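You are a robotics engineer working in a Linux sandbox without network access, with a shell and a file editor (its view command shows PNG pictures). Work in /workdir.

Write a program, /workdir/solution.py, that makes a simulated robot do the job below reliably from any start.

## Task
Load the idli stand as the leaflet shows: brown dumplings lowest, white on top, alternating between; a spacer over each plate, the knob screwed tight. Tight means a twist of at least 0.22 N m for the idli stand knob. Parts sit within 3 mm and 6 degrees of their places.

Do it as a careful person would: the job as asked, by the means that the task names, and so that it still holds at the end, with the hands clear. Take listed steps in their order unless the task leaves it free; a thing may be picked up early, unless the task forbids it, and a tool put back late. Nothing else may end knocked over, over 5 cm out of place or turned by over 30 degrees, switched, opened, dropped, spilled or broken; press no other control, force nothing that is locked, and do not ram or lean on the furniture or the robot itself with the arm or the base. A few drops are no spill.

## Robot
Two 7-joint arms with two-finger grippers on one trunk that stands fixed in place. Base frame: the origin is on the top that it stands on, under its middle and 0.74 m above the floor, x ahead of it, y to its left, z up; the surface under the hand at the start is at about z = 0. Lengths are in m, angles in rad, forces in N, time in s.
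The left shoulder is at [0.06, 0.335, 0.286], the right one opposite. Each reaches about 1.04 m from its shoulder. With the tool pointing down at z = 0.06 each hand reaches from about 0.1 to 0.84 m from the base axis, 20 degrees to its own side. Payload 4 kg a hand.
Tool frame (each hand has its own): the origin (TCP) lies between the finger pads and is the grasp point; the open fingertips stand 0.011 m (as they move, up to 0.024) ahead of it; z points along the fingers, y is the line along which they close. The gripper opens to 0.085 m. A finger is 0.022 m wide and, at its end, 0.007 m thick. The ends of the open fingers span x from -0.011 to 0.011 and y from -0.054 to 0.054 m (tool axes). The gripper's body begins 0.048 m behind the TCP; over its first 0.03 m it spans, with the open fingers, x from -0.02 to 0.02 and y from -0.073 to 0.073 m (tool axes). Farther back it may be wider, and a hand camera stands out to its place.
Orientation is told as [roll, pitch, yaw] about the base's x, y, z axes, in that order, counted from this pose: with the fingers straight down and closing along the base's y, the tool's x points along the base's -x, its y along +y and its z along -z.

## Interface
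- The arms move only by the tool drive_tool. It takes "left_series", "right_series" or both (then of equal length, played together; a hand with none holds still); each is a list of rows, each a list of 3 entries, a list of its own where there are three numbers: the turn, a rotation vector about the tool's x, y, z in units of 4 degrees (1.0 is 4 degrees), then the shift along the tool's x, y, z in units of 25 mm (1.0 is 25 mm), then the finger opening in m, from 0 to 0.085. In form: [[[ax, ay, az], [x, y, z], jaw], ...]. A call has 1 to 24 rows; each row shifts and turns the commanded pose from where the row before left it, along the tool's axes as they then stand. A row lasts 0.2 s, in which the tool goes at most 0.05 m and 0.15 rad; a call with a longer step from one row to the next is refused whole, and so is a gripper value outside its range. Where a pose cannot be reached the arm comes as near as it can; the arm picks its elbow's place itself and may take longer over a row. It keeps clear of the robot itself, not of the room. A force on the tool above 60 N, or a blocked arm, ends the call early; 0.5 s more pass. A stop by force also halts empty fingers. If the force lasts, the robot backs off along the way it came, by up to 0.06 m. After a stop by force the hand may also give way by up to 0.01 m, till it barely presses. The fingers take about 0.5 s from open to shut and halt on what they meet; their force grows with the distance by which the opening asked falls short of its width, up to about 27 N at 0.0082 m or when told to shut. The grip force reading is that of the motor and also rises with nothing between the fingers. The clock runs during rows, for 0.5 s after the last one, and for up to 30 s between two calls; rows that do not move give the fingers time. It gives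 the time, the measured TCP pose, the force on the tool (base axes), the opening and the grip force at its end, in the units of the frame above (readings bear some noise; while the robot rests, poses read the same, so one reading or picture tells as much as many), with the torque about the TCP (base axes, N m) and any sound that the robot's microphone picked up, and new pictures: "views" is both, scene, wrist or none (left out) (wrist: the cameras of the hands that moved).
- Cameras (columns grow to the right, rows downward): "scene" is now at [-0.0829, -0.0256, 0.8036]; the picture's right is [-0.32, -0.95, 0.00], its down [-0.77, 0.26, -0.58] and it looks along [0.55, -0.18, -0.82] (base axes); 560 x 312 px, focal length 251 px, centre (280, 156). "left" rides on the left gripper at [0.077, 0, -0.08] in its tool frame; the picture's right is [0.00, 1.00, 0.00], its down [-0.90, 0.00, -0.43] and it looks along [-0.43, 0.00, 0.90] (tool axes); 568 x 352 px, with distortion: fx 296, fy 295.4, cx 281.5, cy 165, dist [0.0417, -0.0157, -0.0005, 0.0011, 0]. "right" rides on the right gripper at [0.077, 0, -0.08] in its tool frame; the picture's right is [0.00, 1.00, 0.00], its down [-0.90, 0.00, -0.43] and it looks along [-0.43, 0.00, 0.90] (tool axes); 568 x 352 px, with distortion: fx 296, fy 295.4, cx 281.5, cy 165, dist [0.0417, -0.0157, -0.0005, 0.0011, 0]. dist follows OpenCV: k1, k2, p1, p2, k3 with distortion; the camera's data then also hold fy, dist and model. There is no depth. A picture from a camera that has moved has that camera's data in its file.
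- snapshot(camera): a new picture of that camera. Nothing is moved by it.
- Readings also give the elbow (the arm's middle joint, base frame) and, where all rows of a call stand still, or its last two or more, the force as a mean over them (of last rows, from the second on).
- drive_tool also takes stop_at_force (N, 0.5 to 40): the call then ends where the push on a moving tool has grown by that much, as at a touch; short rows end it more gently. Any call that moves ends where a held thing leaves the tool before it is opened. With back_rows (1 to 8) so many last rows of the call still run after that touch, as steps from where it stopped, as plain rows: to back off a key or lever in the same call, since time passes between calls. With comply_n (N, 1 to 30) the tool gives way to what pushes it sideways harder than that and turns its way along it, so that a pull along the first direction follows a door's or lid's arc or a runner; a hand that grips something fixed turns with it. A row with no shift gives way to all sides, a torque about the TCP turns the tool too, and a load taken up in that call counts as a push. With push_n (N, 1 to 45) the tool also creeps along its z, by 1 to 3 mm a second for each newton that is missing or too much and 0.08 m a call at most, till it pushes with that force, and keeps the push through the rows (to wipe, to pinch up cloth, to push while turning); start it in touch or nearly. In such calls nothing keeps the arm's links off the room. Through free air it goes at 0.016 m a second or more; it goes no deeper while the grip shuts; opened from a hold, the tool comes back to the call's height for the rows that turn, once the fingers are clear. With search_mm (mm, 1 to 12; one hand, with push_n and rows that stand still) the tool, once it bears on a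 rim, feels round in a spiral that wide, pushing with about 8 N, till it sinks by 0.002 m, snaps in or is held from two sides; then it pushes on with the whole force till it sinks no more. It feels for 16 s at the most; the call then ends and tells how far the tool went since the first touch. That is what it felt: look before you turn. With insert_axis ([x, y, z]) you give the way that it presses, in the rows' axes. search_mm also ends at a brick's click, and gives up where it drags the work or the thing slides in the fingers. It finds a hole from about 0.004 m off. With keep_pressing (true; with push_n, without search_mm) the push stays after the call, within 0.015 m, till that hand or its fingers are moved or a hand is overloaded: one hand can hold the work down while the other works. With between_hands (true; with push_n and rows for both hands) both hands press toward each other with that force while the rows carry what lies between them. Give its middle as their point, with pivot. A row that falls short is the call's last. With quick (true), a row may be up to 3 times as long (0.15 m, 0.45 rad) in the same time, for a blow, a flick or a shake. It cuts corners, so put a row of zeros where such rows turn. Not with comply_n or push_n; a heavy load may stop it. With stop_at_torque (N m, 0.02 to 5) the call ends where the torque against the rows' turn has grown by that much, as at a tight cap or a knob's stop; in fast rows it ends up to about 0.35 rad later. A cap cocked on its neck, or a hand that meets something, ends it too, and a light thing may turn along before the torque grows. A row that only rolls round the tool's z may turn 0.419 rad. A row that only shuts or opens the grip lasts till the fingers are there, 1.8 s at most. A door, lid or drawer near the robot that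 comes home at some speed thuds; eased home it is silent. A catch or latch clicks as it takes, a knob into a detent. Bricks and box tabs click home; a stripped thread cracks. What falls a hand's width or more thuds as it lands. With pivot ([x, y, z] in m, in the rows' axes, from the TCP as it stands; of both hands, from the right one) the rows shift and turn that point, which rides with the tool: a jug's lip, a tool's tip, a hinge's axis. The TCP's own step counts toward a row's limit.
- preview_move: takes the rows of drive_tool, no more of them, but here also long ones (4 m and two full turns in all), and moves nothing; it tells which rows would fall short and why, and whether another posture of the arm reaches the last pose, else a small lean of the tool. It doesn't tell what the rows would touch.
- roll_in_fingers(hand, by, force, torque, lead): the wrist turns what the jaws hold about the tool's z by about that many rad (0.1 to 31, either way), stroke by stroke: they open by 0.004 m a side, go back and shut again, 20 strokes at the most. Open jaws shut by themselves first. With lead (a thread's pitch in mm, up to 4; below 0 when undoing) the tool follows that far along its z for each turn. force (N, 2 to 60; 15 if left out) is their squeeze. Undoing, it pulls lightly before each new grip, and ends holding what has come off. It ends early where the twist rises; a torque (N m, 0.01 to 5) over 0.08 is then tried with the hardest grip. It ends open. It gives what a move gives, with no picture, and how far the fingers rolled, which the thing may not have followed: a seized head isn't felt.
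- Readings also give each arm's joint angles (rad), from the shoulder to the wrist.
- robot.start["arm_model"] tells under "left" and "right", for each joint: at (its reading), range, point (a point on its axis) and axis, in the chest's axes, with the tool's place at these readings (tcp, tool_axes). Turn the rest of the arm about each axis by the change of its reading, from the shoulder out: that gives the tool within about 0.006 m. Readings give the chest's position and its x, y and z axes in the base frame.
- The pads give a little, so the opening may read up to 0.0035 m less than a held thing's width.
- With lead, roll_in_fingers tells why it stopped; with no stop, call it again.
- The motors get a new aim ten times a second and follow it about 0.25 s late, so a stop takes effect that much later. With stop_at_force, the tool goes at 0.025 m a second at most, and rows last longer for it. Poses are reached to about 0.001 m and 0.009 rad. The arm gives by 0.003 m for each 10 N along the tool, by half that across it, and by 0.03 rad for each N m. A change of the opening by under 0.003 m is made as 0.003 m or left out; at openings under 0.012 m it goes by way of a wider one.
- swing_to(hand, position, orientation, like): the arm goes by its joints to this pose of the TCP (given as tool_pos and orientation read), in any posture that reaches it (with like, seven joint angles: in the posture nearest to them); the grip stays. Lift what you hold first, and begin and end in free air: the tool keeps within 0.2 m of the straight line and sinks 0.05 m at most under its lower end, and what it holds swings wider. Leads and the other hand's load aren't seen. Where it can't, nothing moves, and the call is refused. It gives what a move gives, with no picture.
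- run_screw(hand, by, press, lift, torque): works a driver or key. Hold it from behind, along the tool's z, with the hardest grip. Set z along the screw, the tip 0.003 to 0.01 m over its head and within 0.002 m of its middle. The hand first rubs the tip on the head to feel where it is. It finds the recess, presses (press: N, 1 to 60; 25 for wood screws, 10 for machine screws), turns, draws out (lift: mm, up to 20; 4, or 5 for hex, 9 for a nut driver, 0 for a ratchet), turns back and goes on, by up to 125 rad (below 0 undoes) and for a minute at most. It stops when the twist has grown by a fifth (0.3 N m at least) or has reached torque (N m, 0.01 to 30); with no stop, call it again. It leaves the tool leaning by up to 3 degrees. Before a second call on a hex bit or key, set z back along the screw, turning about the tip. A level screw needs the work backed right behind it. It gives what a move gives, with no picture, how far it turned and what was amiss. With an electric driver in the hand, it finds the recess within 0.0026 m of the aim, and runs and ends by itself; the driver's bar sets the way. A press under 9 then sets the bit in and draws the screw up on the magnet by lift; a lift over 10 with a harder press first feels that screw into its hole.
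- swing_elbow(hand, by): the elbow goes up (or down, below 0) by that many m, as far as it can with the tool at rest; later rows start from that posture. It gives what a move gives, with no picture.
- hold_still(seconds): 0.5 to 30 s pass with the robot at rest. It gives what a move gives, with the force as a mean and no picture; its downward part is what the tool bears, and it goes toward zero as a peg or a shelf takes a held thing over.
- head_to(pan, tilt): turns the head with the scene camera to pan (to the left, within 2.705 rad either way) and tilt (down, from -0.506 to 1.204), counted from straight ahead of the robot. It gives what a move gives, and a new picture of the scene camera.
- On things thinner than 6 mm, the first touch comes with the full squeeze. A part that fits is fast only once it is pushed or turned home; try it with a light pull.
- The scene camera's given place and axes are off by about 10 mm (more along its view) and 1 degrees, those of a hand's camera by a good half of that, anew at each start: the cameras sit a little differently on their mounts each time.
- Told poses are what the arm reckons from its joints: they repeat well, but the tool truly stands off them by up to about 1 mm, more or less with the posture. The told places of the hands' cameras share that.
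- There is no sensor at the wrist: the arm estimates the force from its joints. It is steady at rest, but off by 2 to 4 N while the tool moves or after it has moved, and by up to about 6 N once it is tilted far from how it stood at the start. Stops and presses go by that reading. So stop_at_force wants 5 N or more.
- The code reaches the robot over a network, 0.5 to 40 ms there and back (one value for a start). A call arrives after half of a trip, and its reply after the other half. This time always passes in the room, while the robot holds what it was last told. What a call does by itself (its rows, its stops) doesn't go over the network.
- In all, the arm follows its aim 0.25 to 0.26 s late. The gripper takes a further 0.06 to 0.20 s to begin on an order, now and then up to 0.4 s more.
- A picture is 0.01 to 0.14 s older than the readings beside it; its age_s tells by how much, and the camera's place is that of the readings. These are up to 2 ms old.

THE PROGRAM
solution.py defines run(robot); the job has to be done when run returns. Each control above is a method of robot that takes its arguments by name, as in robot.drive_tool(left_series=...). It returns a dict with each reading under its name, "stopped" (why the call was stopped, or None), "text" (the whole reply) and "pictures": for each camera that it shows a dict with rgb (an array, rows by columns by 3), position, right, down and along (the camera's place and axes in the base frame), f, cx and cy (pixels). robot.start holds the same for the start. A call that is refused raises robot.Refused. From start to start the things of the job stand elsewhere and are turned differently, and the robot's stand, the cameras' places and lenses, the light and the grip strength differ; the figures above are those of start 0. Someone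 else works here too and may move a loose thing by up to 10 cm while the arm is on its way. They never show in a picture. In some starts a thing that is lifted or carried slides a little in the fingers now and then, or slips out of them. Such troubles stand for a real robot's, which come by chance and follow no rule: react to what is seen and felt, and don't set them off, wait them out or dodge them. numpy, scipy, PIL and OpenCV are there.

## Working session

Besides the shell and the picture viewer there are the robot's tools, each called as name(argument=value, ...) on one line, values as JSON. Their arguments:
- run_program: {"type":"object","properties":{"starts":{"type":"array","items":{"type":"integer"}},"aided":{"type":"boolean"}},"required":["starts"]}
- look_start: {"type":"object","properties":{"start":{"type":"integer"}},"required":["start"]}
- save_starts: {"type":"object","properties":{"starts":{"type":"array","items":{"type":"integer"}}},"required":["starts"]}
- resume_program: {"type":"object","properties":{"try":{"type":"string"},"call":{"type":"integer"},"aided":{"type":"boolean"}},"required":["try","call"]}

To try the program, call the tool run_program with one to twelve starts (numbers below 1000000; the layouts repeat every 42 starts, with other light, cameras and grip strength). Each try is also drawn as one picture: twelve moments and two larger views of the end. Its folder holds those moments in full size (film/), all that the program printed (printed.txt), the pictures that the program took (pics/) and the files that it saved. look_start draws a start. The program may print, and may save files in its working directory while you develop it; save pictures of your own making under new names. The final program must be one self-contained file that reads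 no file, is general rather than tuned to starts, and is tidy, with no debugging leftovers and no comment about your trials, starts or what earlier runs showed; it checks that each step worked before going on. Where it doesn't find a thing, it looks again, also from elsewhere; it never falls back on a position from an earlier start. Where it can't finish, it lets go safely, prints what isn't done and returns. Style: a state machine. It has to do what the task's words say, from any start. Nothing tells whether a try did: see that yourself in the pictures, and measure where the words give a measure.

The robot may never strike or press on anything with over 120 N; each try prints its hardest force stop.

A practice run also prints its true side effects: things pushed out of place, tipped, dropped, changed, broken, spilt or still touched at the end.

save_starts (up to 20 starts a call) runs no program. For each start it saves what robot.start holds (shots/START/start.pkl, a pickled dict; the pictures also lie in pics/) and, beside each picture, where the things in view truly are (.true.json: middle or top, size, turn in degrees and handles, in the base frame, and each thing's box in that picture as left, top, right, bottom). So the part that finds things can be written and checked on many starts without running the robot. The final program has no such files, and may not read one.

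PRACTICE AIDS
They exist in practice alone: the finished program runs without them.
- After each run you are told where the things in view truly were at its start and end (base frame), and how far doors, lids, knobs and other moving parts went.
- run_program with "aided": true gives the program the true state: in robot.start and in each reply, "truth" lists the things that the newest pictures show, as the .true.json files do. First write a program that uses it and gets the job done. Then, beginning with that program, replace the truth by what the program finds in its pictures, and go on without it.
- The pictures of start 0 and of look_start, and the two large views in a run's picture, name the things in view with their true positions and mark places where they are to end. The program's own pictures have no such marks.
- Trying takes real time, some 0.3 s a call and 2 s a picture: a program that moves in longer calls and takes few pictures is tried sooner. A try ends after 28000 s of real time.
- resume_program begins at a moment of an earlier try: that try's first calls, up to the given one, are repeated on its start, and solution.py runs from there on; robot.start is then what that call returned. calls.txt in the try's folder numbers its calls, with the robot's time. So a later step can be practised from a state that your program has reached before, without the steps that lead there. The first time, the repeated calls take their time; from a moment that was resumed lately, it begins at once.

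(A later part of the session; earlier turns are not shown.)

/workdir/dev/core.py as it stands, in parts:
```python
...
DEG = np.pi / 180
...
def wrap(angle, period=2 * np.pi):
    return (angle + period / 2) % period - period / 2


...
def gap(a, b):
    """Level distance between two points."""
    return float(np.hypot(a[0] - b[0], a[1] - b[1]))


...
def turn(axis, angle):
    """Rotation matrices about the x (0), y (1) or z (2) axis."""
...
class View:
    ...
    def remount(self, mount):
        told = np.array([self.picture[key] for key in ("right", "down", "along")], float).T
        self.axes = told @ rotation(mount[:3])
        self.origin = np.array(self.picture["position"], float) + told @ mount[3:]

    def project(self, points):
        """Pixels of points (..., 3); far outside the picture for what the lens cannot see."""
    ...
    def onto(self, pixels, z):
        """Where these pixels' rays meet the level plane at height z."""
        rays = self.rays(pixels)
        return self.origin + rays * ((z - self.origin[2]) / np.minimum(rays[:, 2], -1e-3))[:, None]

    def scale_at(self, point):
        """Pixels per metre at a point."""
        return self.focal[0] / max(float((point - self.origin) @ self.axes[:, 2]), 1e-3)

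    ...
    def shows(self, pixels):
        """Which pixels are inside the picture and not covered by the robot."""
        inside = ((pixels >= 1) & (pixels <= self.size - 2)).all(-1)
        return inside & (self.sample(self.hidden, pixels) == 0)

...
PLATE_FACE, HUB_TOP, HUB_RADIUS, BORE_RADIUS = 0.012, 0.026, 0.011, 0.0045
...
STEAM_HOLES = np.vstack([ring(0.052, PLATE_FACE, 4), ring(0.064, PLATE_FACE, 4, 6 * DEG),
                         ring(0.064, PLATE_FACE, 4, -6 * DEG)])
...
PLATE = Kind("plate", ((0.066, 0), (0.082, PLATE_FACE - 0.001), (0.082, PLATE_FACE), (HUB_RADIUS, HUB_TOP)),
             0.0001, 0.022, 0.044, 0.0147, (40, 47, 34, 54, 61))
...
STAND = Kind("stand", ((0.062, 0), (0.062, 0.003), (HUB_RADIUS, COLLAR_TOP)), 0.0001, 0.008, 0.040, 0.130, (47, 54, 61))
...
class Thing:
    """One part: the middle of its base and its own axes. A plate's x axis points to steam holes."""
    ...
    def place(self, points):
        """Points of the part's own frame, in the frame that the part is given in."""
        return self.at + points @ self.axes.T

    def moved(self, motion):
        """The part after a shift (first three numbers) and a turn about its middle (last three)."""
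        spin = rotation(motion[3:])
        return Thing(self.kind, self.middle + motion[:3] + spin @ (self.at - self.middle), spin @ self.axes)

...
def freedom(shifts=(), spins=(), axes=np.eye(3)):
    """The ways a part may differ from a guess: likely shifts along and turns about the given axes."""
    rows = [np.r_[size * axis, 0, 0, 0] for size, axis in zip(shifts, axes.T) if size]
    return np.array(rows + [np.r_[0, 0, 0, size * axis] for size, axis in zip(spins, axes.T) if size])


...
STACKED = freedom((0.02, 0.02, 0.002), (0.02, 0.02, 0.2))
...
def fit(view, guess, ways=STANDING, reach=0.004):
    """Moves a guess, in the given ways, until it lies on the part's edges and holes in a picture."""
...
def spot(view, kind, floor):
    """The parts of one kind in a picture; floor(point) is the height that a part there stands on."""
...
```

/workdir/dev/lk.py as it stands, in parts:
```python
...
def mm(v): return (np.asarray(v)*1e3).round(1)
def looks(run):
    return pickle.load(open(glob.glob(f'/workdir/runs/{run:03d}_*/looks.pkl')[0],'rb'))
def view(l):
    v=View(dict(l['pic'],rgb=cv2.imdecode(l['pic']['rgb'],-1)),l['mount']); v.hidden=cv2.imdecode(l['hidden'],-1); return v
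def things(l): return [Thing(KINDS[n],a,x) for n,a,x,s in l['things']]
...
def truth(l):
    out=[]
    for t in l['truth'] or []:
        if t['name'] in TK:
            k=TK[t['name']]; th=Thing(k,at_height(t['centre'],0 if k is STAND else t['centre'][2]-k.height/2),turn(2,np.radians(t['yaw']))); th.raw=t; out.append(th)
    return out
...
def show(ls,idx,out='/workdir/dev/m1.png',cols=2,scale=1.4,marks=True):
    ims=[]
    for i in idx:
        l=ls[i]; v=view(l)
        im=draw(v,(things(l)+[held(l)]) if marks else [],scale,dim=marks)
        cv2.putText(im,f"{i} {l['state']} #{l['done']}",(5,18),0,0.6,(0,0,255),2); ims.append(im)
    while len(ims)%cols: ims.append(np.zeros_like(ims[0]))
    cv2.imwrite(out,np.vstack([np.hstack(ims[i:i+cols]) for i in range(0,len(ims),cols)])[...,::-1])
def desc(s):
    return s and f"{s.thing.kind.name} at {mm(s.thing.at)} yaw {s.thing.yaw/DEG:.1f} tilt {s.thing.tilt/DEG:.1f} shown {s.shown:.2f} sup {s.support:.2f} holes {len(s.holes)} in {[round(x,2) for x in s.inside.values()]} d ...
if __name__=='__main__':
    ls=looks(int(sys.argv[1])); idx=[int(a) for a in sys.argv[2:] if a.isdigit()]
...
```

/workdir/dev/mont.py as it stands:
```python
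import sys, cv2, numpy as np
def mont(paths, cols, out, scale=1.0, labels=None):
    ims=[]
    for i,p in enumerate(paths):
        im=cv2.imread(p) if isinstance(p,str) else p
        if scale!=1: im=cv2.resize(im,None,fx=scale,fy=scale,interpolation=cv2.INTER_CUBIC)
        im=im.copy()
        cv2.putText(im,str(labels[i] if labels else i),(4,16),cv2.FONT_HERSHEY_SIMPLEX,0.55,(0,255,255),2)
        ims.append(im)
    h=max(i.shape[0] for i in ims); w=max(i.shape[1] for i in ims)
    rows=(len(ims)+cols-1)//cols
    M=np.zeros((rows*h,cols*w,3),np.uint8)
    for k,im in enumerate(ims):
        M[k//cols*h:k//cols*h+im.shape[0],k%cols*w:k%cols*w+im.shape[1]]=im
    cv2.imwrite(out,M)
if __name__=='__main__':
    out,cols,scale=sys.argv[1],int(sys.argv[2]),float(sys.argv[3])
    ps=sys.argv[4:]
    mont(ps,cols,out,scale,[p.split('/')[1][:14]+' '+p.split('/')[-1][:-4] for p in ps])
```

run_program(starts=[4], aided=true)

```text
start 4: the program ran to its end; ended at 779 s after 362 calls; force stops 0; side effects: none; picture: runs/027_start4/film.png
truly, at the start (base frame, m): idli stand foot middle [0.51, 0.181, 0.081], turned -88.0 degrees; idli plate middle [0.787, 0.114, 0.013], turned -48.0 degrees; brass spacer middle [0.505, -0.085, 0.009], turned -104.0 degrees; ragi dumpling middle [0.37, -0.027, 0.021], turned -169.0 degrees; ragi dumpling middle [0.316, -0.107, 0.021], turned -132.0 degrees; ragi dumpling middle [0.262, -0.186, 0.021], turned -95.0 degrees; ragi dumpling middle [0.17, -0.065, 0.021], turned -58.0 degrees; idli plate middle [0.66, -0.135, 0.013], turned -153.0 degrees; brass spacer middle [0.319, 0.109, 0.009], turned -108.0 degrees; ragi dumpling middle [0.396, -0.16, 0.021], turned -21.0 degrees; rice dumpling middle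 [0.303, -0.04, 0.021], turned 16.0 degrees; ragi dumpling middle [0.25, -0.119, 0.021], turned 53.0 degrees; rice dumpling middle [0.196, -0.199, 0.021], turned 90.0 degrees; idli plate middle [0.902, -0.175, 0.013], turned -4.0 degrees; brass spacer middle [0.418, 0.073, 0.009], turned 87.0 degrees; rice dumpling middle [0.383, -0.094, 0.021], turned 127.0 degrees
truly, at the end (base frame, m): idli stand foot middle [0.418, 0.084, 0.081], turned -65.0 degrees; idli plate middle [0.458, 0.188, 0.016], turned -49.0 degrees; ragi dumpling middle [0.37, -0.027, 0.021], turned -169.0 degrees; ragi dumpling middle [0.316, -0.107, 0.021], turned -132.0 degrees; ragi dumpling middle [0.262, -0.186, 0.021], turned -95.0 degrees; ragi dumpling middle [0.17, -0.065, 0.021], turned -58.0 degrees; idli plate middle [0.66, -0.135, 0.013], turned -153.0 degrees; brass spacer middle [0.319, 0.109, 0.009], turned -108.0 degrees; ragi dumpling middle [0.396, -0.16, 0.021], turned -21.0 degrees; rice dumpling middle [0.303, -0.04, 0.021], turned 16.0 degrees; ragi dumpling middle [0.25, -0.119, 0.021], turned 53.0 degrees; rice dumpling middle [0.196, -0.199, 0.021], turned 90.0 degrees; idli plate middle [0.902, -0.175, 0.013], turned -4.0 degrees; brass spacer middle [0.357, 0.045, 0.009], turned 88.0 degrees; rice dumpling middle [0.383, -0.094, 0.021], turned 127.0 degrees; rice dumpling middle [0.329, -0.173, 0.021], turned 164.0 degrees
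CALIBRATE: the plate to measure the camera by is not where it was
THREAD: the plate does not go down the rod
CHECK: plate of tier 1 is not seen in its place
AIM: the stand was not where it had been
AIM: the stand was not where it had been
AIM: the stand was not where it had been
CALIBRATE: the left arm's swing was stopped (None)
AIM: the stand was not where it had been
CALIBRATE: the plate to measure the camera by is not where it was
CALIBRATE: the plate to measure the camera by is not where it was
SEARCH: nothing found for plate of tier 1
SEARCH: nothing found for plate of tier 1
SEARCH: nothing found for plate of tier 1
Not done: plate of tier 1, spacer of tier 1, brown dumpling of tier 1, brown dumpling of tier 1, brown dumpling of tier 1, brown dumpling of tier 1, plate of tier 2, spacer of tier 2, brown dumpling of tier 2, white dumpling of tier 2, brown dumpling of tier 2, white dumpling of tier 2, plate of tier 3, spacer of tier 3, white dumpling of tier 3, white dumpling of tier 3, white dumpling of tier 3, white dumpling of tier 3, the knob
done 0 troubles 13 real 450
```

```bash
cd /workdir; cut -c1-210 runs/027_start4/log.txt | head -70
```

```text
survey [0] looks 0-1 t24 r13 table [564.9 -63.3   0. ] 179 leaflet [ 404.9 -385.8    0. ] tray [ 286.2 -108.3    0. ] 10
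search [11] looks 2-7 t58 r37 lacking [0, 0, 0, 0, 0]
choose [23] looks 8-7 t58 r37 #0 plate right lean 47 cost 0.8 from [790.4 112.5   0. ] to [514.6 179.5  22. ] -> CALIBRATE
calibrate [23] looks 8-10 TROUBLE the plate to measure the camera by is not where it was
recover [31] looks 11-10 t92 r53 
choose [34] looks 11-10 t92 r53 #0 plate right lean 47 cost 0.7 from [790.4 112.5   0. ] to [514.6 179.5  22. ] -> CALIBRATE
   mount [-0.69, -0.24, 0.25] [-5.7  0.7 -0.6] scatter 0.48 [12, 12, 12, 12, 12, 12]
calibrate [34] looks 11-17 t136 r75 
choose [51] looks 18-17 t136 r75 #0 plate right lean 47 cost 0.7 from [790.4 112.5   0. ] to [514.6 179.5  22. ] -> AIM
aim [51] looks 18-18 t143 r78 top err [-3.  -3.3  0. ] tilt0/0
   part err [-2.8 -1.6  0. ] yaw-0.3 tilt0/0
   hold 0.0209 21.1
   load 20 True before [ 0.3 -2.4  1. ] yaw0.2 tilt0/0 after [-0.8 -1.5  0.1] yaw0.3 tilt1/0 w 0.0209 21.0
carry [61] looks 20-20 t160 r90 top err [-9.  64.7  0. ] tilt0/0
     * 67 drive_tool stopped in row 10 (right hand): the force on the tool changed by as much as  [512.1 169.5 143. ] F [-1.8, 0.2, -0.6] Tz -0.18 w 0.0209 20.6
     * 70 drive_tool stopped in row 4 (right hand): the force on the tool changed by as much as   [513.7 169.3 125.2] F [-0.4, 0.8, -1.0] Tz -0.19 w 0.0209 20.8
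     * 74 drive_tool stopped in row 2 (right hand): the force on the tool changed by as much as   [512.3 169.6 124.2] F [-0.7, 0.2, 0.4] Tz -0.15 w 0.0209 20.5
     * 78 drive_tool stopped in row 2 (right hand): the force on the tool changed by as much as   [512.6 169.8 123.2] F [-1.2, -0.6, 0.2] Tz -0.1 w 0.0209 20.7
     * 82 drive_tool stopped in row 2 (right hand): the force on the tool changed by as much as   [512.7 169.7 123.1] F [-1.4, 0.3, 0.4] Tz -0.17 w 0.0209 20.8
     * 86 drive_tool stopped in row 3 (right hand): the force on the tool changed by as much as   [512.8 169.7 121.9] F [-1.0, 1.4, 0.0] Tz -0.3 w 0.0209 20.9
thread [64] looks 21-20 TROUBLE the plate does not go down the rod
   load 21 False before [-4.1  4.2 -1.4] yaw-4.6 tilt1/43 after [-4.1  4.2 -1.4] yaw-4.6 tilt1/43 w 0.0209 20.4
recover [89] looks 21-21 t191 r111 
check [93] looks 22-24 TROUBLE plate of tier 1 is not seen in its place
recover [98] looks 25-24 t199 r117 
choose [101] looks 25-24 t199 r117 #0 plate right lean 47 cost 0.7 from [784.2 112.4   0. ] to [514.6 179.5  22. ] -> SEARCH
search [101] looks 25-25 t201 r120 lacking [0, 0, 0, 0, 0]
choose [103] looks 26-25 t201 r120 #0 plate right lean 47 cost 0.7 from [ 660.8 -131.2    0. ] to [507.  177.7  22. ] -> AIM
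aim [103] looks 26-28 TROUBLE the stand was not where it had been
recover [111] looks 29-28 t221 r129 
choose [114] looks 29-28 t221 r130 #0 plate right lean 47 cost 0.7 from [ 660.8 -131.2    0. ] to [507.  177.7  22. ] -> AIM
aim [114] looks 29-31 TROUBLE the stand was not where it had been
recover [120] looks 32-31 t232 r137 
choose [123] looks 32-31 t232 r137 #0 plate right lean 47 cost 0.7 from [ 660.8 -131.2    0. ] to [507.  177.7  22. ] -> AIM
aim [123] looks 32-34 TROUBLE the stand was not where it had been
recover [129] looks 35-34 t242 r143 
choose [132] looks 35-34 t242 r144 #0 plate left lean 47 cost 1.0 from [ 660.8 -131.2    0. ] to [507.  177.7  22. ] -> CALIBRATE
calibrate [132] looks 35-35 TROUBLE the left arm's swing was stopped (None)
recover [138] looks 36-35 t268 r153 
choose [141] looks 36-35 t268 r154 #0 plate right lean 47 cost 0.8 from [ 660.8 -131.2    0. ] to [507.  177.7  22. ] -> AIM
aim [141] looks 36-38 TROUBLE the stand was not where it had been
recover [152] looks 39-38 t294 r164 
choose [155] looks 39-38 t294 r165 #0 plate left lean 47 cost 1.0 from [ 660.8 -131.2    0. ] to [507.  177.7  22. ] -> CALIBRATE
calibrate [155] looks 39-39 TROUBLE the plate to measure the camera by is not where it was
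recover [159] looks 40-39 t312 r174 
choose [162] looks 40-39 t312 r174 #0 plate left lean 47 cost 1.0 from [ 660.8 -131.2    0. ] to [507.  177.7  22. ] -> SEARCH
search [162] looks 40-41 t318 r179 lacking [0, 0, 0, 0, 0]
choose [166] looks 42-41 t318 r180 #0 plate left lean 47 cost 0.8 from [ 660.8 -131.2    0. ] to [507.  177.7  22. ] -> CALIBRATE
calibrate [166] looks 42-42 TROUBLE the plate to measure the camera by is not where it was
recover [168] looks 43-42 t326 r184 
choose [171] looks 43-42 t326 r184 #0 plate left lean 47 cost 0.8 from [ 660.8 -131.2    0. ] to [507.  177.7  22. ] -> SEARCH
search [171] looks 43-68 TROUBLE nothing found for plate of tier 1
recover [234] looks 69-68 t478 r276 
choose [237] looks 69-68 t478 r276 #0 plate left lean 47 cost 0.8 from [ 656.7 -142.5   -0. ] to [507.  177.7  22. ] -> SEARCH
search [237] looks 69-92 TROUBLE nothing found for plate of tier 1
recover [297] looks 93-92 t630 r362 
choose [300] looks 93-92 t630 r362 #0 plate left lean 47 cost 0.8 from [ 656.7 -142.5   -0. ] to [507.  177.7  22. ] -> SEARCH
search [300] looks 93-116 TROUBLE nothing found for plate of tier 1
give_up [360] looks 117-116 t779 r450 
```

View /workdir/runs/027_start4/film.png

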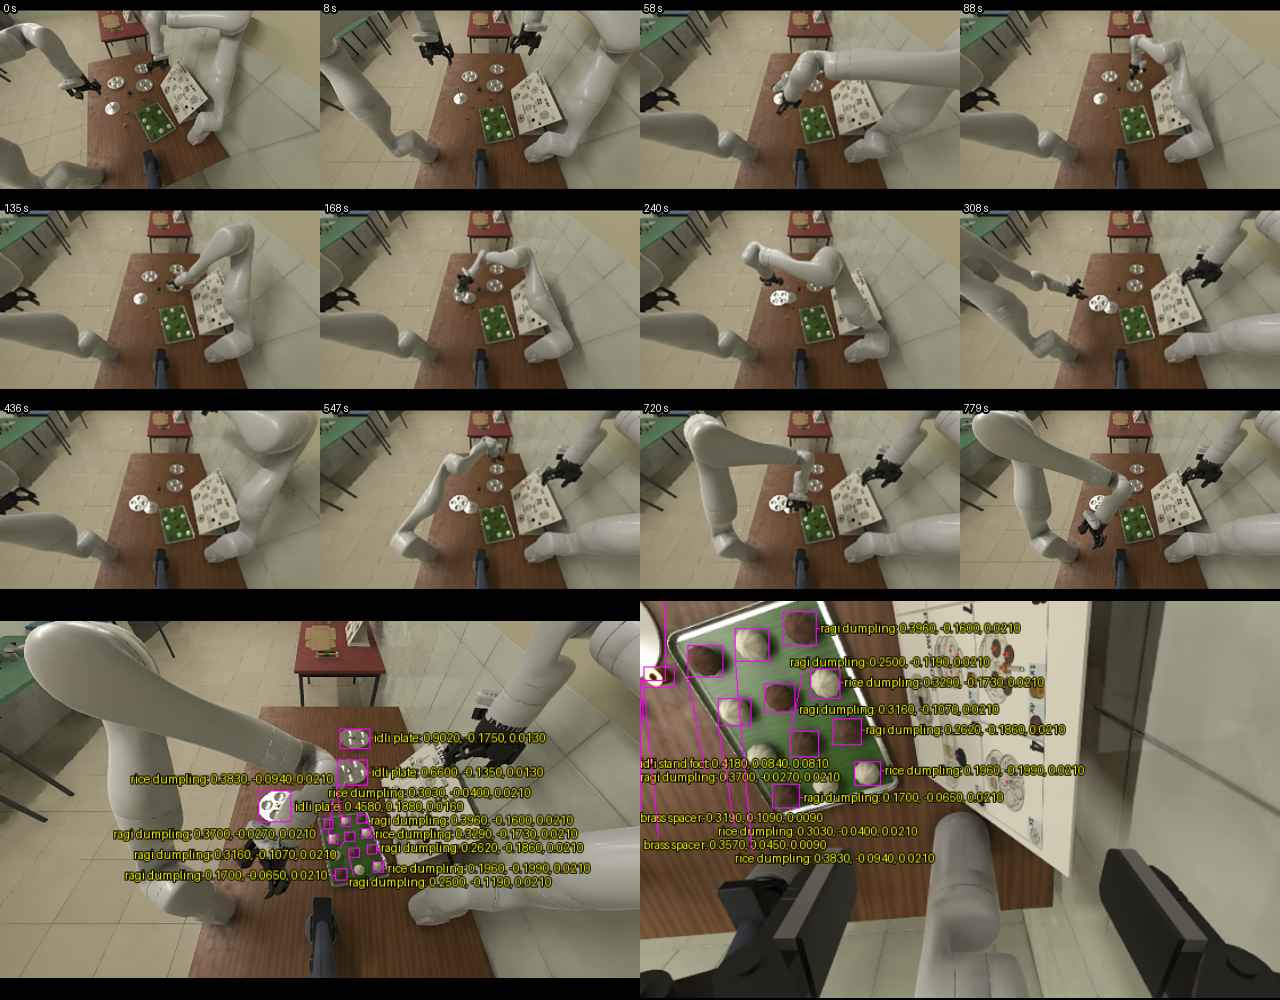

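```bash
cd /workdir/dev; python3 -c "
from lk import *
ls=looks(27)
for i in (17,18,19,20,21,22):
    l=ls[i]; print(i,l['state'],mm(l['pose'][0]),[(t.kind.name,t.raw['centre'],t.raw['yaw'],t.raw['tilt']) for t in truth(l) if t.kind in(STAND,)])
for i in (8,9,10,35,39,42):
    l=ls[i]; v=view(l)
    for t in things(l):
        if t.kind is PLATE and v.shows(v.project(t.middle)): print(i,mm(t.at),desc(fit(v,t,STACKED,0.012)))
show(ls,[8,9,10,20,21,39],cols=3,scale=1)
"; sed -n 50,66p ../runs/027_start4/calls.txt
```

```text
17 calibrate [ 585.4 -144.3   85.9] [('stand', [0.51, 0.181, 0.081], -88.0, 0)]
18 aim [519.6 170.3 226.9] [('stand', [0.51, 0.181, 0.081], -88.0, 0)]
19 pick [785.6 104.2 128.2] [('stand', [0.516, 0.113, 0.081], -88.0, 0)]
20 carry [519.3 171.2 227. ] [('stand', [0.516, 0.113, 0.081], -88.0, 0)]
21 recover [511.7 169.1 121.6] [('stand', [0.519, 0.103, 0.081], -88.0, 0)]
22 check [513.  167.5 232.7] [('stand', [0.519, 0.101, 0.081], -88.0, 0)]
8 [ 660.8 -131.2    0. ] plate at [ 660.2 -143.3   -2. ] yaw 26.8 tilt 0.2 shown 1.00 sup 1.00 holes 12 in [4.92, 0.21, 0.06, 0.1] dl 0.70 dw -0.45
9 [ 660.8 -131.2    0. ] plate at [ 661.2 -128.9   -1.4] yaw 26.7 tilt 0.5 shown 1.00 sup 1.00 holes 12 in [4.92, 0.21, 0.05, 0.08] dl 0.67 dw -0.43
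10 [ 660.8 -131.2    0. ] plate at [ 651.5 -134.    -3.4] yaw -62.3 tilt 1.5 shown 0.90 sup 0.81 holes 3 in [4.98, 0.18, 0.05, 0.07] dl 0.56 dw -0.29
35 [508.3 183.8   0. ] plate at [510.3 192.5  17. ] yaw 0.1 tilt 5.9 shown 1.00 sup 0.92 holes 12 in [5.0, 0.18, 0.03, 0.11] dl 0.55 dw -0.45
39 [508.3 183.8   0. ] None
42 [508.3 183.8   0. ] None
50 136.3 s swing_to
51 136.4 s snapshot
52 143.3 s swing_to
53 143.3 s snapshot
54 146.4 s swing_to
55 146.4 s snapshot
56 148.5 s drive_tool
57 149.7 s drive_tool
58 151.4 s drive_tool
59 152.2 s drive_tool
60 153.5 s drive_tool
61 155.2 s drive_tool
62 158.6 s swing_to
63 159.6 s swing_to
64 159.6 s snapshot
65 160.6 s drive_tool
66 162.1 s drive_tool
```

View /workdir/dev/m1.png

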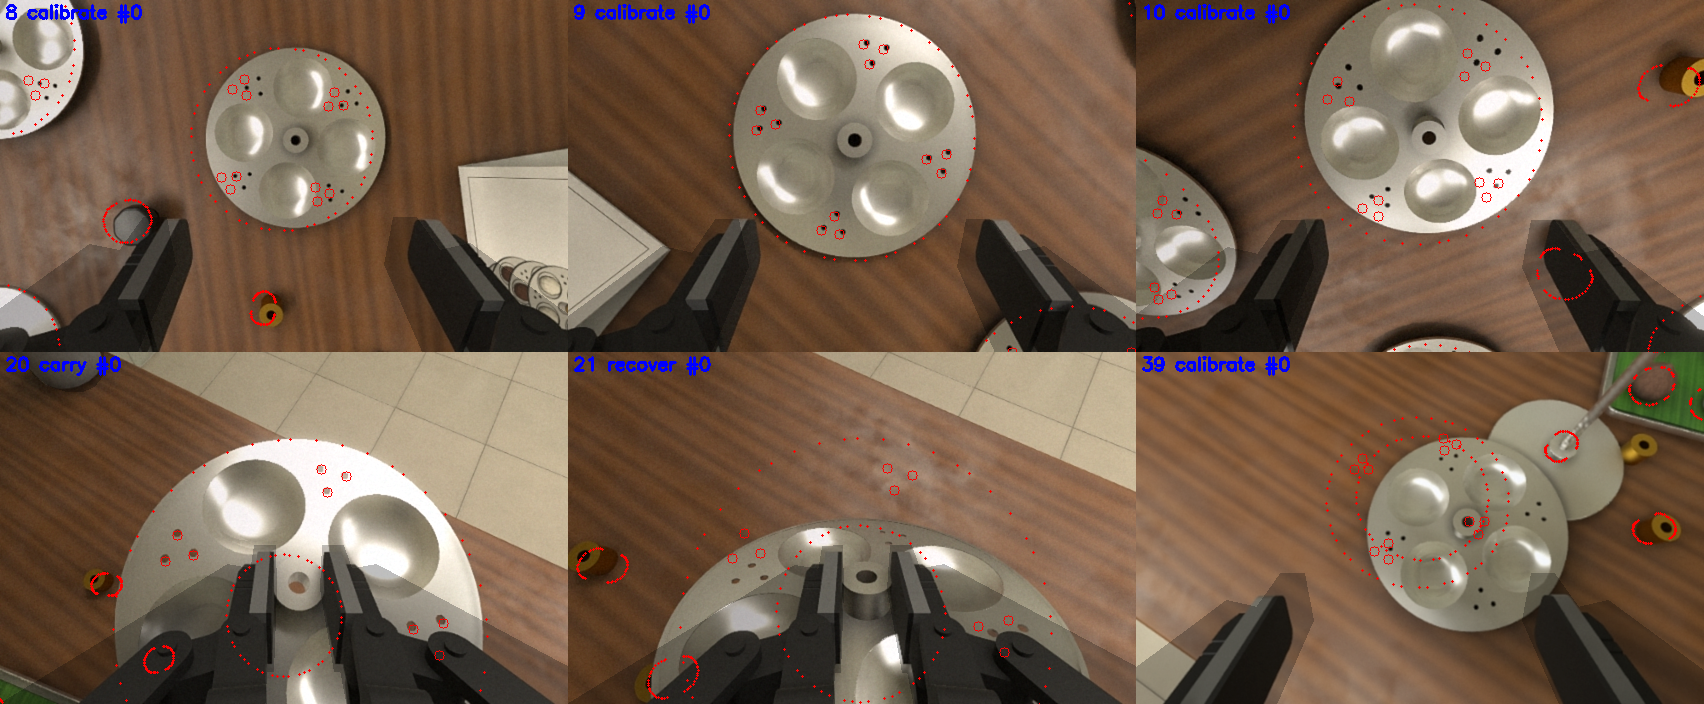

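```bash
cd /workdir/dev; cat > c1.py <<'EOF'
from lk import *
def data(run,side,upto=999):
    ls=looks(run); out=[]
    for i,l in enumerate(ls[:upto]):
        if l['side']!=side or l['load']: continue
        v=view(l)
        for t in truth(l):
            if t.kind is PLATE and t.raw['tilt']==0 and t.at[2]<0.001 and v.shows(v.project(t.middle)) and v.scale_at(t.middle)>600:
                s=None
                for m in (l['mount'],):
                    c=[x for x in spot(v,PLATE,lambda _:0.0) if gap(x.thing.at,t.at)<0.03]
                    if c: s=fit(v,c[0].thing,STACKED)
                if s and len(s.holes)>=8:
                    k=round(wrap(s.thing.yaw-t.yaw)/(np.pi/2)); t2=Thing(PLATE,t.at,turn(2,t.yaw+k*np.pi/2))
                    out.append((i,l,v,t2,s))
    return out
if __name__=='__main__':
  for run,side in ((27,'right'),(24,'right'),(24,'left')):
    D=data(run,side,70 if run==24 else 36)
    keys=sorted({tuple(d[3].raw['centre']) if hasattr(d[3],'raw') else tuple(d[3].at.round(3)) for d in D})
    def res(x,split=False):
        r=[]
        for i,l,v,t,s in D:
            v.remount(x[:6]); k=keys.index(tuple(t.at.round(3))); d=x[6+3*k:9+3*k]
            p=t.moved(np.r_[d[0]*3e-4,d[1]*3e-4,0,0,0,d[2]*0.3*DEG])
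            r.append(v.project(p.place(STEAM_HOLES[list(s.holes)]))-list(s.holes.values()))
        return r if split else np.r_[np.vstack(r).ravel()/0.5,x[6:]]
    x=least_squares(res,np.zeros(6+3*len(keys)),loss='soft_l1',x_scale=np.r_[[0.01]*3,[0.003]*3,[1]*3*len(keys)]).x
    print(run,side,'mount',(x[:3]/DEG).round(2).tolist(),mm(x[3:6]))
    for (i,l,v,t,s),r in zip(D,res(x,True)):
        print('  ',i,l['state'],mm(t.at),'dist %.2f'%(296/v.scale_at(t.middle)),'age',l['pic'].get('age_s'),'mean px',r.mean(0).round(2).tolist(),'sd %.2f'%(r-r.mean(0)).std())
EOF
python3 c1.py
```

```text
27 right mount [-0.29, -0.08, -0.06] [-6.5  2.3 -1.2]
   2 search [ 660. -135.    0.] dist 0.38 age 0.024 mean px [0.91, -0.19] sd 0.11
   3 search [787. 114.   0.] dist 0.38 age 0.022 mean px [1.22, -0.45] sd 0.26
   4 search [787. 114.   0.] dist 0.37 age 0.049 mean px [0.06, 0.1] sd 0.11
   4 search [ 660. -135.    0.] dist 0.34 age 0.049 mean px [0.13, -0.34] sd 0.07
   4 search [ 902. -175.    0.] dist 0.40 age 0.049 mean px [-0.28, -0.01] sd 0.16
   5 search [787. 114.   0.] dist 0.37 age 0.02 mean px [0.19, -0.02] sd 0.09
   5 search [ 902. -175.    0.] dist 0.37 age 0.02 mean px [0.22, -0.11] sd 0.17
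   8 calibrate [ 660. -135.    0.] dist 0.27 age 0.05 mean px [0.1, -0.05] sd 0.09
   9 calibrate [ 660. -135.    0.] dist 0.20 age 0.048 mean px [-0.52, -0.04] sd 0.08
   10 calibrate [ 660. -135.    0.] dist 0.20 age 0.024 mean px [0.19, -0.19] sd 0.15
   11 calibrate [ 660. -135.    0.] dist 0.20 age 0.035 mean px [-0.0, 0.05] sd 0.12
   12 calibrate [ 660. -135.    0.] dist 0.27 age 0.049 mean px [-0.98, -0.07] sd 0.10
   13 calibrate [ 660. -135.    0.] dist 0.27 age 0.043 mean px [0.03, 0.46] sd 0.07
   14 calibrate [ 660. -135.    0.] dist 0.27 age 0.045 mean px [0.45, 0.23] sd 0.11
   15 calibrate [ 660. -135.    0.] dist 0.20 age 0.043 mean px [0.29, 0.44] sd 0.11
   16 calibrate [ 660. -135.    0.] dist 0.20 age 0.031 mean px [-0.27, 0.14] sd 0.07
   17 calibrate [ 660. -135.    0.] dist 0.20 age 0.052 mean px [0.42, -0.97] sd 0.24
   19 pick [787. 114.   0.] dist 0.22 age 0.04 mean px [-0.55, -0.02] sd 0.26
   26 aim [ 660. -135.    0.] dist 0.39 age 0.027 mean px [-0.33, 0.1] sd 0.10
   29 aim [ 660. -135.    0.] dist 0.40 age 0.039 mean px [-0.27, 0.16] sd 0.10
   32 aim [ 660. -135.    0.] dist 0.40 age 0.031 mean px [-0.34, 0.21] sd 0.09
24 right mount [-0.2, -0.07, -0.1] [-6.9  2.8 -1.1]
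   2 search [ 660. -135.    0.] dist 0.38 age 0.028 mean px [1.53, -0.22] sd 0.13
   3 search [787. 114.   0.] dist 0.38 age 0.028 mean px [1.53, -0.31] sd 0.26
   4 search [787. 114.   0.] dist 0.37 age 0.033 mean px [-0.27, -0.19] sd 0.12
   4 search [ 660. -135.    0.] dist 0.34 age 0.033 mean px [0.05, -0.78] sd 0.07
   4 search [ 902. -175.    0.] dist 0.40 age 0.033 mean px [-0.22, -0.56] sd 0.13
   5 search [787. 114.   0.] dist 0.37 age 0.05 mean px [0.17, -0.33] sd 0.13
   5 search [ 902. -175.    0.] dist 0.37 age 0.05 mean px [0.71, -0.51] sd 0.19
   8 calibrate [ 660. -135.    0.] dist 0.27 age 0.04 mean px [0.02, -0.36] sd 0.09
   9 calibrate [ 660. -135.    0.] dist 0.20 age 0.042 mean px [0.04, 0.15] sd 0.16
   10 calibrate [ 660. -135.    0.] dist 0.20 age 0.021 mean px [0.3, -0.52] sd 0.16
   11 calibrate [ 660. -135.    0.] dist 0.27 age 0.021 mean px [0.1, 0.41] sd 0.12
   11 calibrate [ 902. -175.    0.] dist 0.31 age 0.021 mean px [0.68, 1.05] sd 0.15
   12 calibrate [ 660. -135.    0.] dist 0.27 age 0.052 mean px [-0.15, -0.66] sd 0.10
   13 calibrate [ 660. -135.    0.] dist 0.20 age 0.049 mean px [-1.16, 0.62] sd 0.15
   15 pick [787. 114.   0.] dist 0.22 age 0.024 mean px [-1.77, 0.53] sd 0.24
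   18 search [ 660. -135.    0.] dist 0.39 age 0.045 mean px [-0.12, -0.04] sd 0.07
   19 search [ 660. -135.    0.] dist 0.41 age 0.023 mean px [0.08, 0.53] sd 0.13
   20 search [ 902. -175.    0.] dist 0.39 age 0.047 mean px [-0.37, 0.32] sd 0.12
   24 search [ 660. -135.    0.] dist 0.31 age 0.044 mean px [0.44, -0.27] sd 0.07
   30 search [ 902. -175.    0.] dist 0.30 age 0.029 mean px [0.21, 0.3] sd 0.18
   31 search [ 902. -175.    0.] dist 0.30 age 0.026 mean px [0.63, -0.36] sd 0.21
   42 aim [ 660. -135.    0.] dist 0.38 age 0.044 mean px [0.09, 0.04] sd 0.09
   45 aim [ 660. -135.    0.] dist 0.39 age 0.042 mean px [-0.41, 0.12] sd 0.08
   48 aim [ 660. -135.    0.] dist 0.38 age 0.04 mean px [-0.27, 0.11] sd 0.08
   51 aim [ 660. -135.    0.] dist 0.40 age 0.045 mean px [-0.08, 0.29] sd 0.09
   54 aim [ 660. -135.    0.] dist 0.40 age 0.027 mean px [-0.21, 0.39] sd 0.10
   63 aim [ 660. -135.    0.] dist 0.39 age 0.021 mean px [-0.35, 0.19] sd 0.09Traceback (most recent call last):
  File "/workdir/dev/c1.py", line 28, in <module>
    x=least_squares(res,np.zeros(6+3*len(keys)),loss='soft_l1',x_scale=np.r_[[0.01]*3,[0.003]*3,[1]*3*len(keys)]).x
      ~~~~~~~~~~~~~^^^^^^^^^^^^^^^^^^^^^^^^^^^^^^^^^^^^^^^^^^^^^^^^^^^^^^^^^^^^^^^^^^^^^^^^^^^^^^^^^^^^^^^^^^^^^^
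    return func(*args, **kwargs)
    vector_fun = VectorFunction(
        fun_wrapped,
    ...<6 lines>...
        workers=workers
    )
    self._update_fun()
    ~~~~~~~~~~~~~~~~^^
    self.f = self.fun_wrapped(xp_copy(self.x))
             ~~~~~~~~~~~~~~~~^^^^^^^^^^^^^^^^^
    return np.atleast_1d(self.fun(x))
                         ~~~~~~~~^^^
    return self.f(x, *self.args, **self.kwargs)
           ~~~~~~^^^^^^^^^^^^^^^^^^^^^^^^^^^^^^
  File "/workdir/dev/c1.py", line 27, in res
    return r if split else np.r_[np.vstack(r).ravel()/0.5,x[6:]]
                                 ~~~~~~~~~^^^
    return _nx.concatenate(arrs, 0, dtype=dtype, casting=casting)
           ~~~~~~~~~~~~~~~^^^^^^^^^^^^^^^^^^^^^^^^^^^^^^^^^^^^^^^
ValueError: need at least one array to concatenate
```

```bash
cd /workdir/dev; cat > c2.py <<'EOF'
from c1 import *
import itertools,os
if os.path.exists('c2.pkl'): DD=pickle.load(open('c2.pkl','rb'))
else:
    DD={r:[(i,l['state'],v,t,s) for i,l,v,t,s in data(r,'right',70 if r==24 else 36)] for r in (24,27)}; pickle.dump(DD,open('c2.pkl','wb'))
def calib(D,sm=0.6,sd=0.15,rot=0.01,pos=0.005,zs=0.0005):
    keys=sorted({tuple(d[3].at.round(3)) for d in D})
    spread=np.repeat([rot,pos],3); ways=freedom((0.01,0.01,zs),(0,0,0.1))
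    def res(x):
        r=[x]
        for i,st,v,t,s in D:
            v.remount(x[:6]*spread); k=keys.index(tuple(t.at.round(3)))
            p=t.moved(x[6+4*k:10+4*k]@ways)
            e=v.project(p.place(STEAM_HOLES[list(s.holes)]))-list(s.holes.values()); m=e.mean(0)
            r+=[m/sm,(e-m).ravel()/sd]
        return np.concatenate(r)
    x=np.zeros(6+4*len(keys))
    for loss in ('soft_l1',): x=least_squares(res,x,loss=loss,f_scale=2).x
    return x[:6]*spread
for name,D in (('24 cal',[d for d in DD[24] if 8<=d[0]<=13]),('24 all',[d for d in DD[24] if d[0]<=13]),('27 cal',[d for d in DD[27] if 12<=d[0]<=17]),('27 cal9',[d for d in DD[27] if 8<=d[0]<=17]),('27 all',[d for d in DD[27] if d[0]<=17])):
    for sm,sd in ((0.6,0.15),(0.6,0.3),(1.0,0.15),(0.15,0.5)):
        m=calib(D,sm,sd)
        errs=[]
        for i,st,v,t,s in DD[24]+DD[27]:
            v.remount(m); errs.append((v.onto(list(s.holes.values()),PLATE_FACE)-t.place(STEAM_HOLES[list(s.holes)])).mean(0)[:2])
        print(name,sm,sd,(m[:3]/DEG).round(2).tolist(),mm(m[3:]),'rms mm %.2f'%(1e3*np.sqrt((np.array(errs)**2).sum(1).mean())))
EOF
python3 c2.py; grep -n "def route" -A45 ../src/g_plan.py; grep -n "def short_swings" -A30 ../src/g_plan.py
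```

```text
24 cal 0.6 0.15 [-0.4, -0.02, -0.13] [-7.3  2.2 -1.3] rms mm 3.08
24 cal 0.6 0.3 [-0.37, -0.04, -0.25] [-7.1  2.2 -1. ] rms mm 2.87
24 cal 1.0 0.15 [-0.41, -0.03, -0.07] [-7.4  2.3 -1.4] rms mm 3.27
24 cal 0.15 0.5 [-0.1, -0.02, -0.73] [-6.8  3.2  0. ] rms mm 3.02
24 all 0.6 0.15 [-0.19, 0.03, -0.17] [-7.4  2.7 -1.4] rms mm 2.66
24 all 0.6 0.3 [-0.18, 0.04, -0.12] [-7.3  2.8 -1.4] rms mm 2.71
24 all 1.0 0.15 [-0.2, 0.02, -0.2] [-7.5  2.7 -1.6] rms mm 2.66
24 all 0.15 0.5 [-0.12, 0.1, -0.06] [-7.6  3.1 -0.3] rms mm 2.76
27 cal 0.6 0.15 [-0.18, 0.09, -0.03] [-7.4  2.8 -1.1] rms mm 2.87
27 cal 0.6 0.3 [-0.17, 0.08, -0.05] [-7.2  2.8 -1. ] rms mm 2.87
27 cal 1.0 0.15 [-0.2, 0.08, -0.03] [-7.5  2.8 -1.2] rms mm 2.88
27 cal 0.15 0.5 [-0.45, -0.11, -0.06] [-6.2  1.7 -0.8] rms mm 3.17
27 cal9 0.6 0.15 [-0.28, 0.12, -0.14] [-7.5  2.5 -1.1] rms mm 2.94
27 cal9 0.6 0.3 [-0.27, 0.11, -0.1] [-7.3  2.4 -1. ] rms mm 2.93
27 cal9 1.0 0.15 [-0.29, 0.11, -0.16] [-7.5  2.5 -1.2] rms mm 2.97
27 cal9 0.15 0.5 [-0.35, -0.03, 0.08] [-6.8  2.  -0.8] rms mm 3.09
27 all 0.6 0.15 [-0.18, 0.08, -0.03] [-7.4  2.8 -1.5] rms mm 2.89
27 all 0.6 0.3 [-0.17, 0.09, -0.02] [-7.3  2.8 -1.5] rms mm 2.94
27 all 1.0 0.15 [-0.18, 0.07, -0.04] [-7.4  2.9 -1.6] rms mm 2.86
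27 all 0.15 0.5 [-0.22, 0.14, -0.02] [-7.3  2.6 -1.1] rms mm 3.03
97:def route(arm, obstacles, start, goal, hand, upright=None):
98-    """Joint angles to swing through from start to goal, or None.
99-
100-    With `upright`, a direction in the tool frame, that direction is kept pointing roughly up.
101-    """
102-    ends = arm_clearance(arm, obstacles, np.array([start, goal]), hand)
103-
104-    def passable(joints, tilt):
105-        need = np.minimum(0.022, np.minimum(ends[0] - 0.002 + 0.04 * travel_cost(joints, start),
106-                                            ends[1] - 0.002 + 0.04 * travel_cost(joints, goal)))
107-        fine = arm_clearance(arm, obstacles, joints, hand) > need
108-        return fine if upright is None else fine & ((arm.forward(joints)[1] @ upright)[:, 2] > np.cos(tilt))
109-
110-    def raised(joints):
111-        position, axes = arm.forward(joints)[:2]
112-        inward = np.r_[(arm.shoulder - position)[:2], 0]
113-        shifts = np.array([rise * UP + share * inward for rise in (0.06, 0.13, 0.22) for share in (0, 0.2, -0.2)])
114-        return arm.inverse(position + shifts, axes, joints[2] * arm.sign[2], np.sign(joints[5]))
115-
116-    random = np.random.default_rng(0)
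117-    for tilt, count, spread in ((20 * DEG, 150, 0.25), (45 * DEG, 300, 0.5), (np.pi, 500, 0.9)):
118-        between = start + random.random((count, 1)) * (goal - start) + random.normal(0, spread, (count, 7))
119-        nodes = np.vstack([raised(start), raised(goal), between])
120-        nodes = nodes[arm.slack(nodes) > 0.1]
121-        nodes = np.vstack([start, goal, nodes[passable(nodes, tilt)][:70]])
122-        lengths = travel_cost(nodes[:, None], nodes[None]) + 0.3
123-        checked = set()
124-        for _ in range(250):
125-            distance, before = dijkstra(lengths, indices=1, return_predecessors=True)
126-            if not np.isfinite(distance[0]):
127-                break
128-            path = [0]
129-            while path[-1] != 1:
130-                path.append(before[path[-1]])
131-            for a, b in zip(path, path[1:]):
132-                if (a, b) not in checked and not passable(joint_line(nodes[a], nodes[b])[1:], tilt).all():
133-                    lengths[a, b] = lengths[b, a] = np.inf
134-                    break
135-                checked.add((a, b))
136-            else:
137-                return [stop for a, b in zip(path, path[1:]) for stop in short_swings(arm, nodes[a], nodes[b])]
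138-    return None
139-
140-
141-def short_swings(arm, a, b):
142-    """Splits a swing until the tool stays close to the straight line in each part."""
141:def short_swings(arm, a, b):
142-    """Splits a swing until the tool stays close to the straight line in each part."""
143-    path = arm.forward(np.linspace(a, b, 11))[0]
144-    stray = np.linalg.norm(path - np.linspace(path[0], path[-1], 11), axis=1).max()
145-    sag = min(path[0, 2], path[-1, 2]) - path[:, 2].min()
146-    if stray < 0.11 and sag < 0.03 and np.abs(a - b).max() < 2.6:
147-        return [b]
148-    return short_swings(arm, a, (a + b) / 2) + short_swings(arm, (a + b) / 2, b)
149-
```

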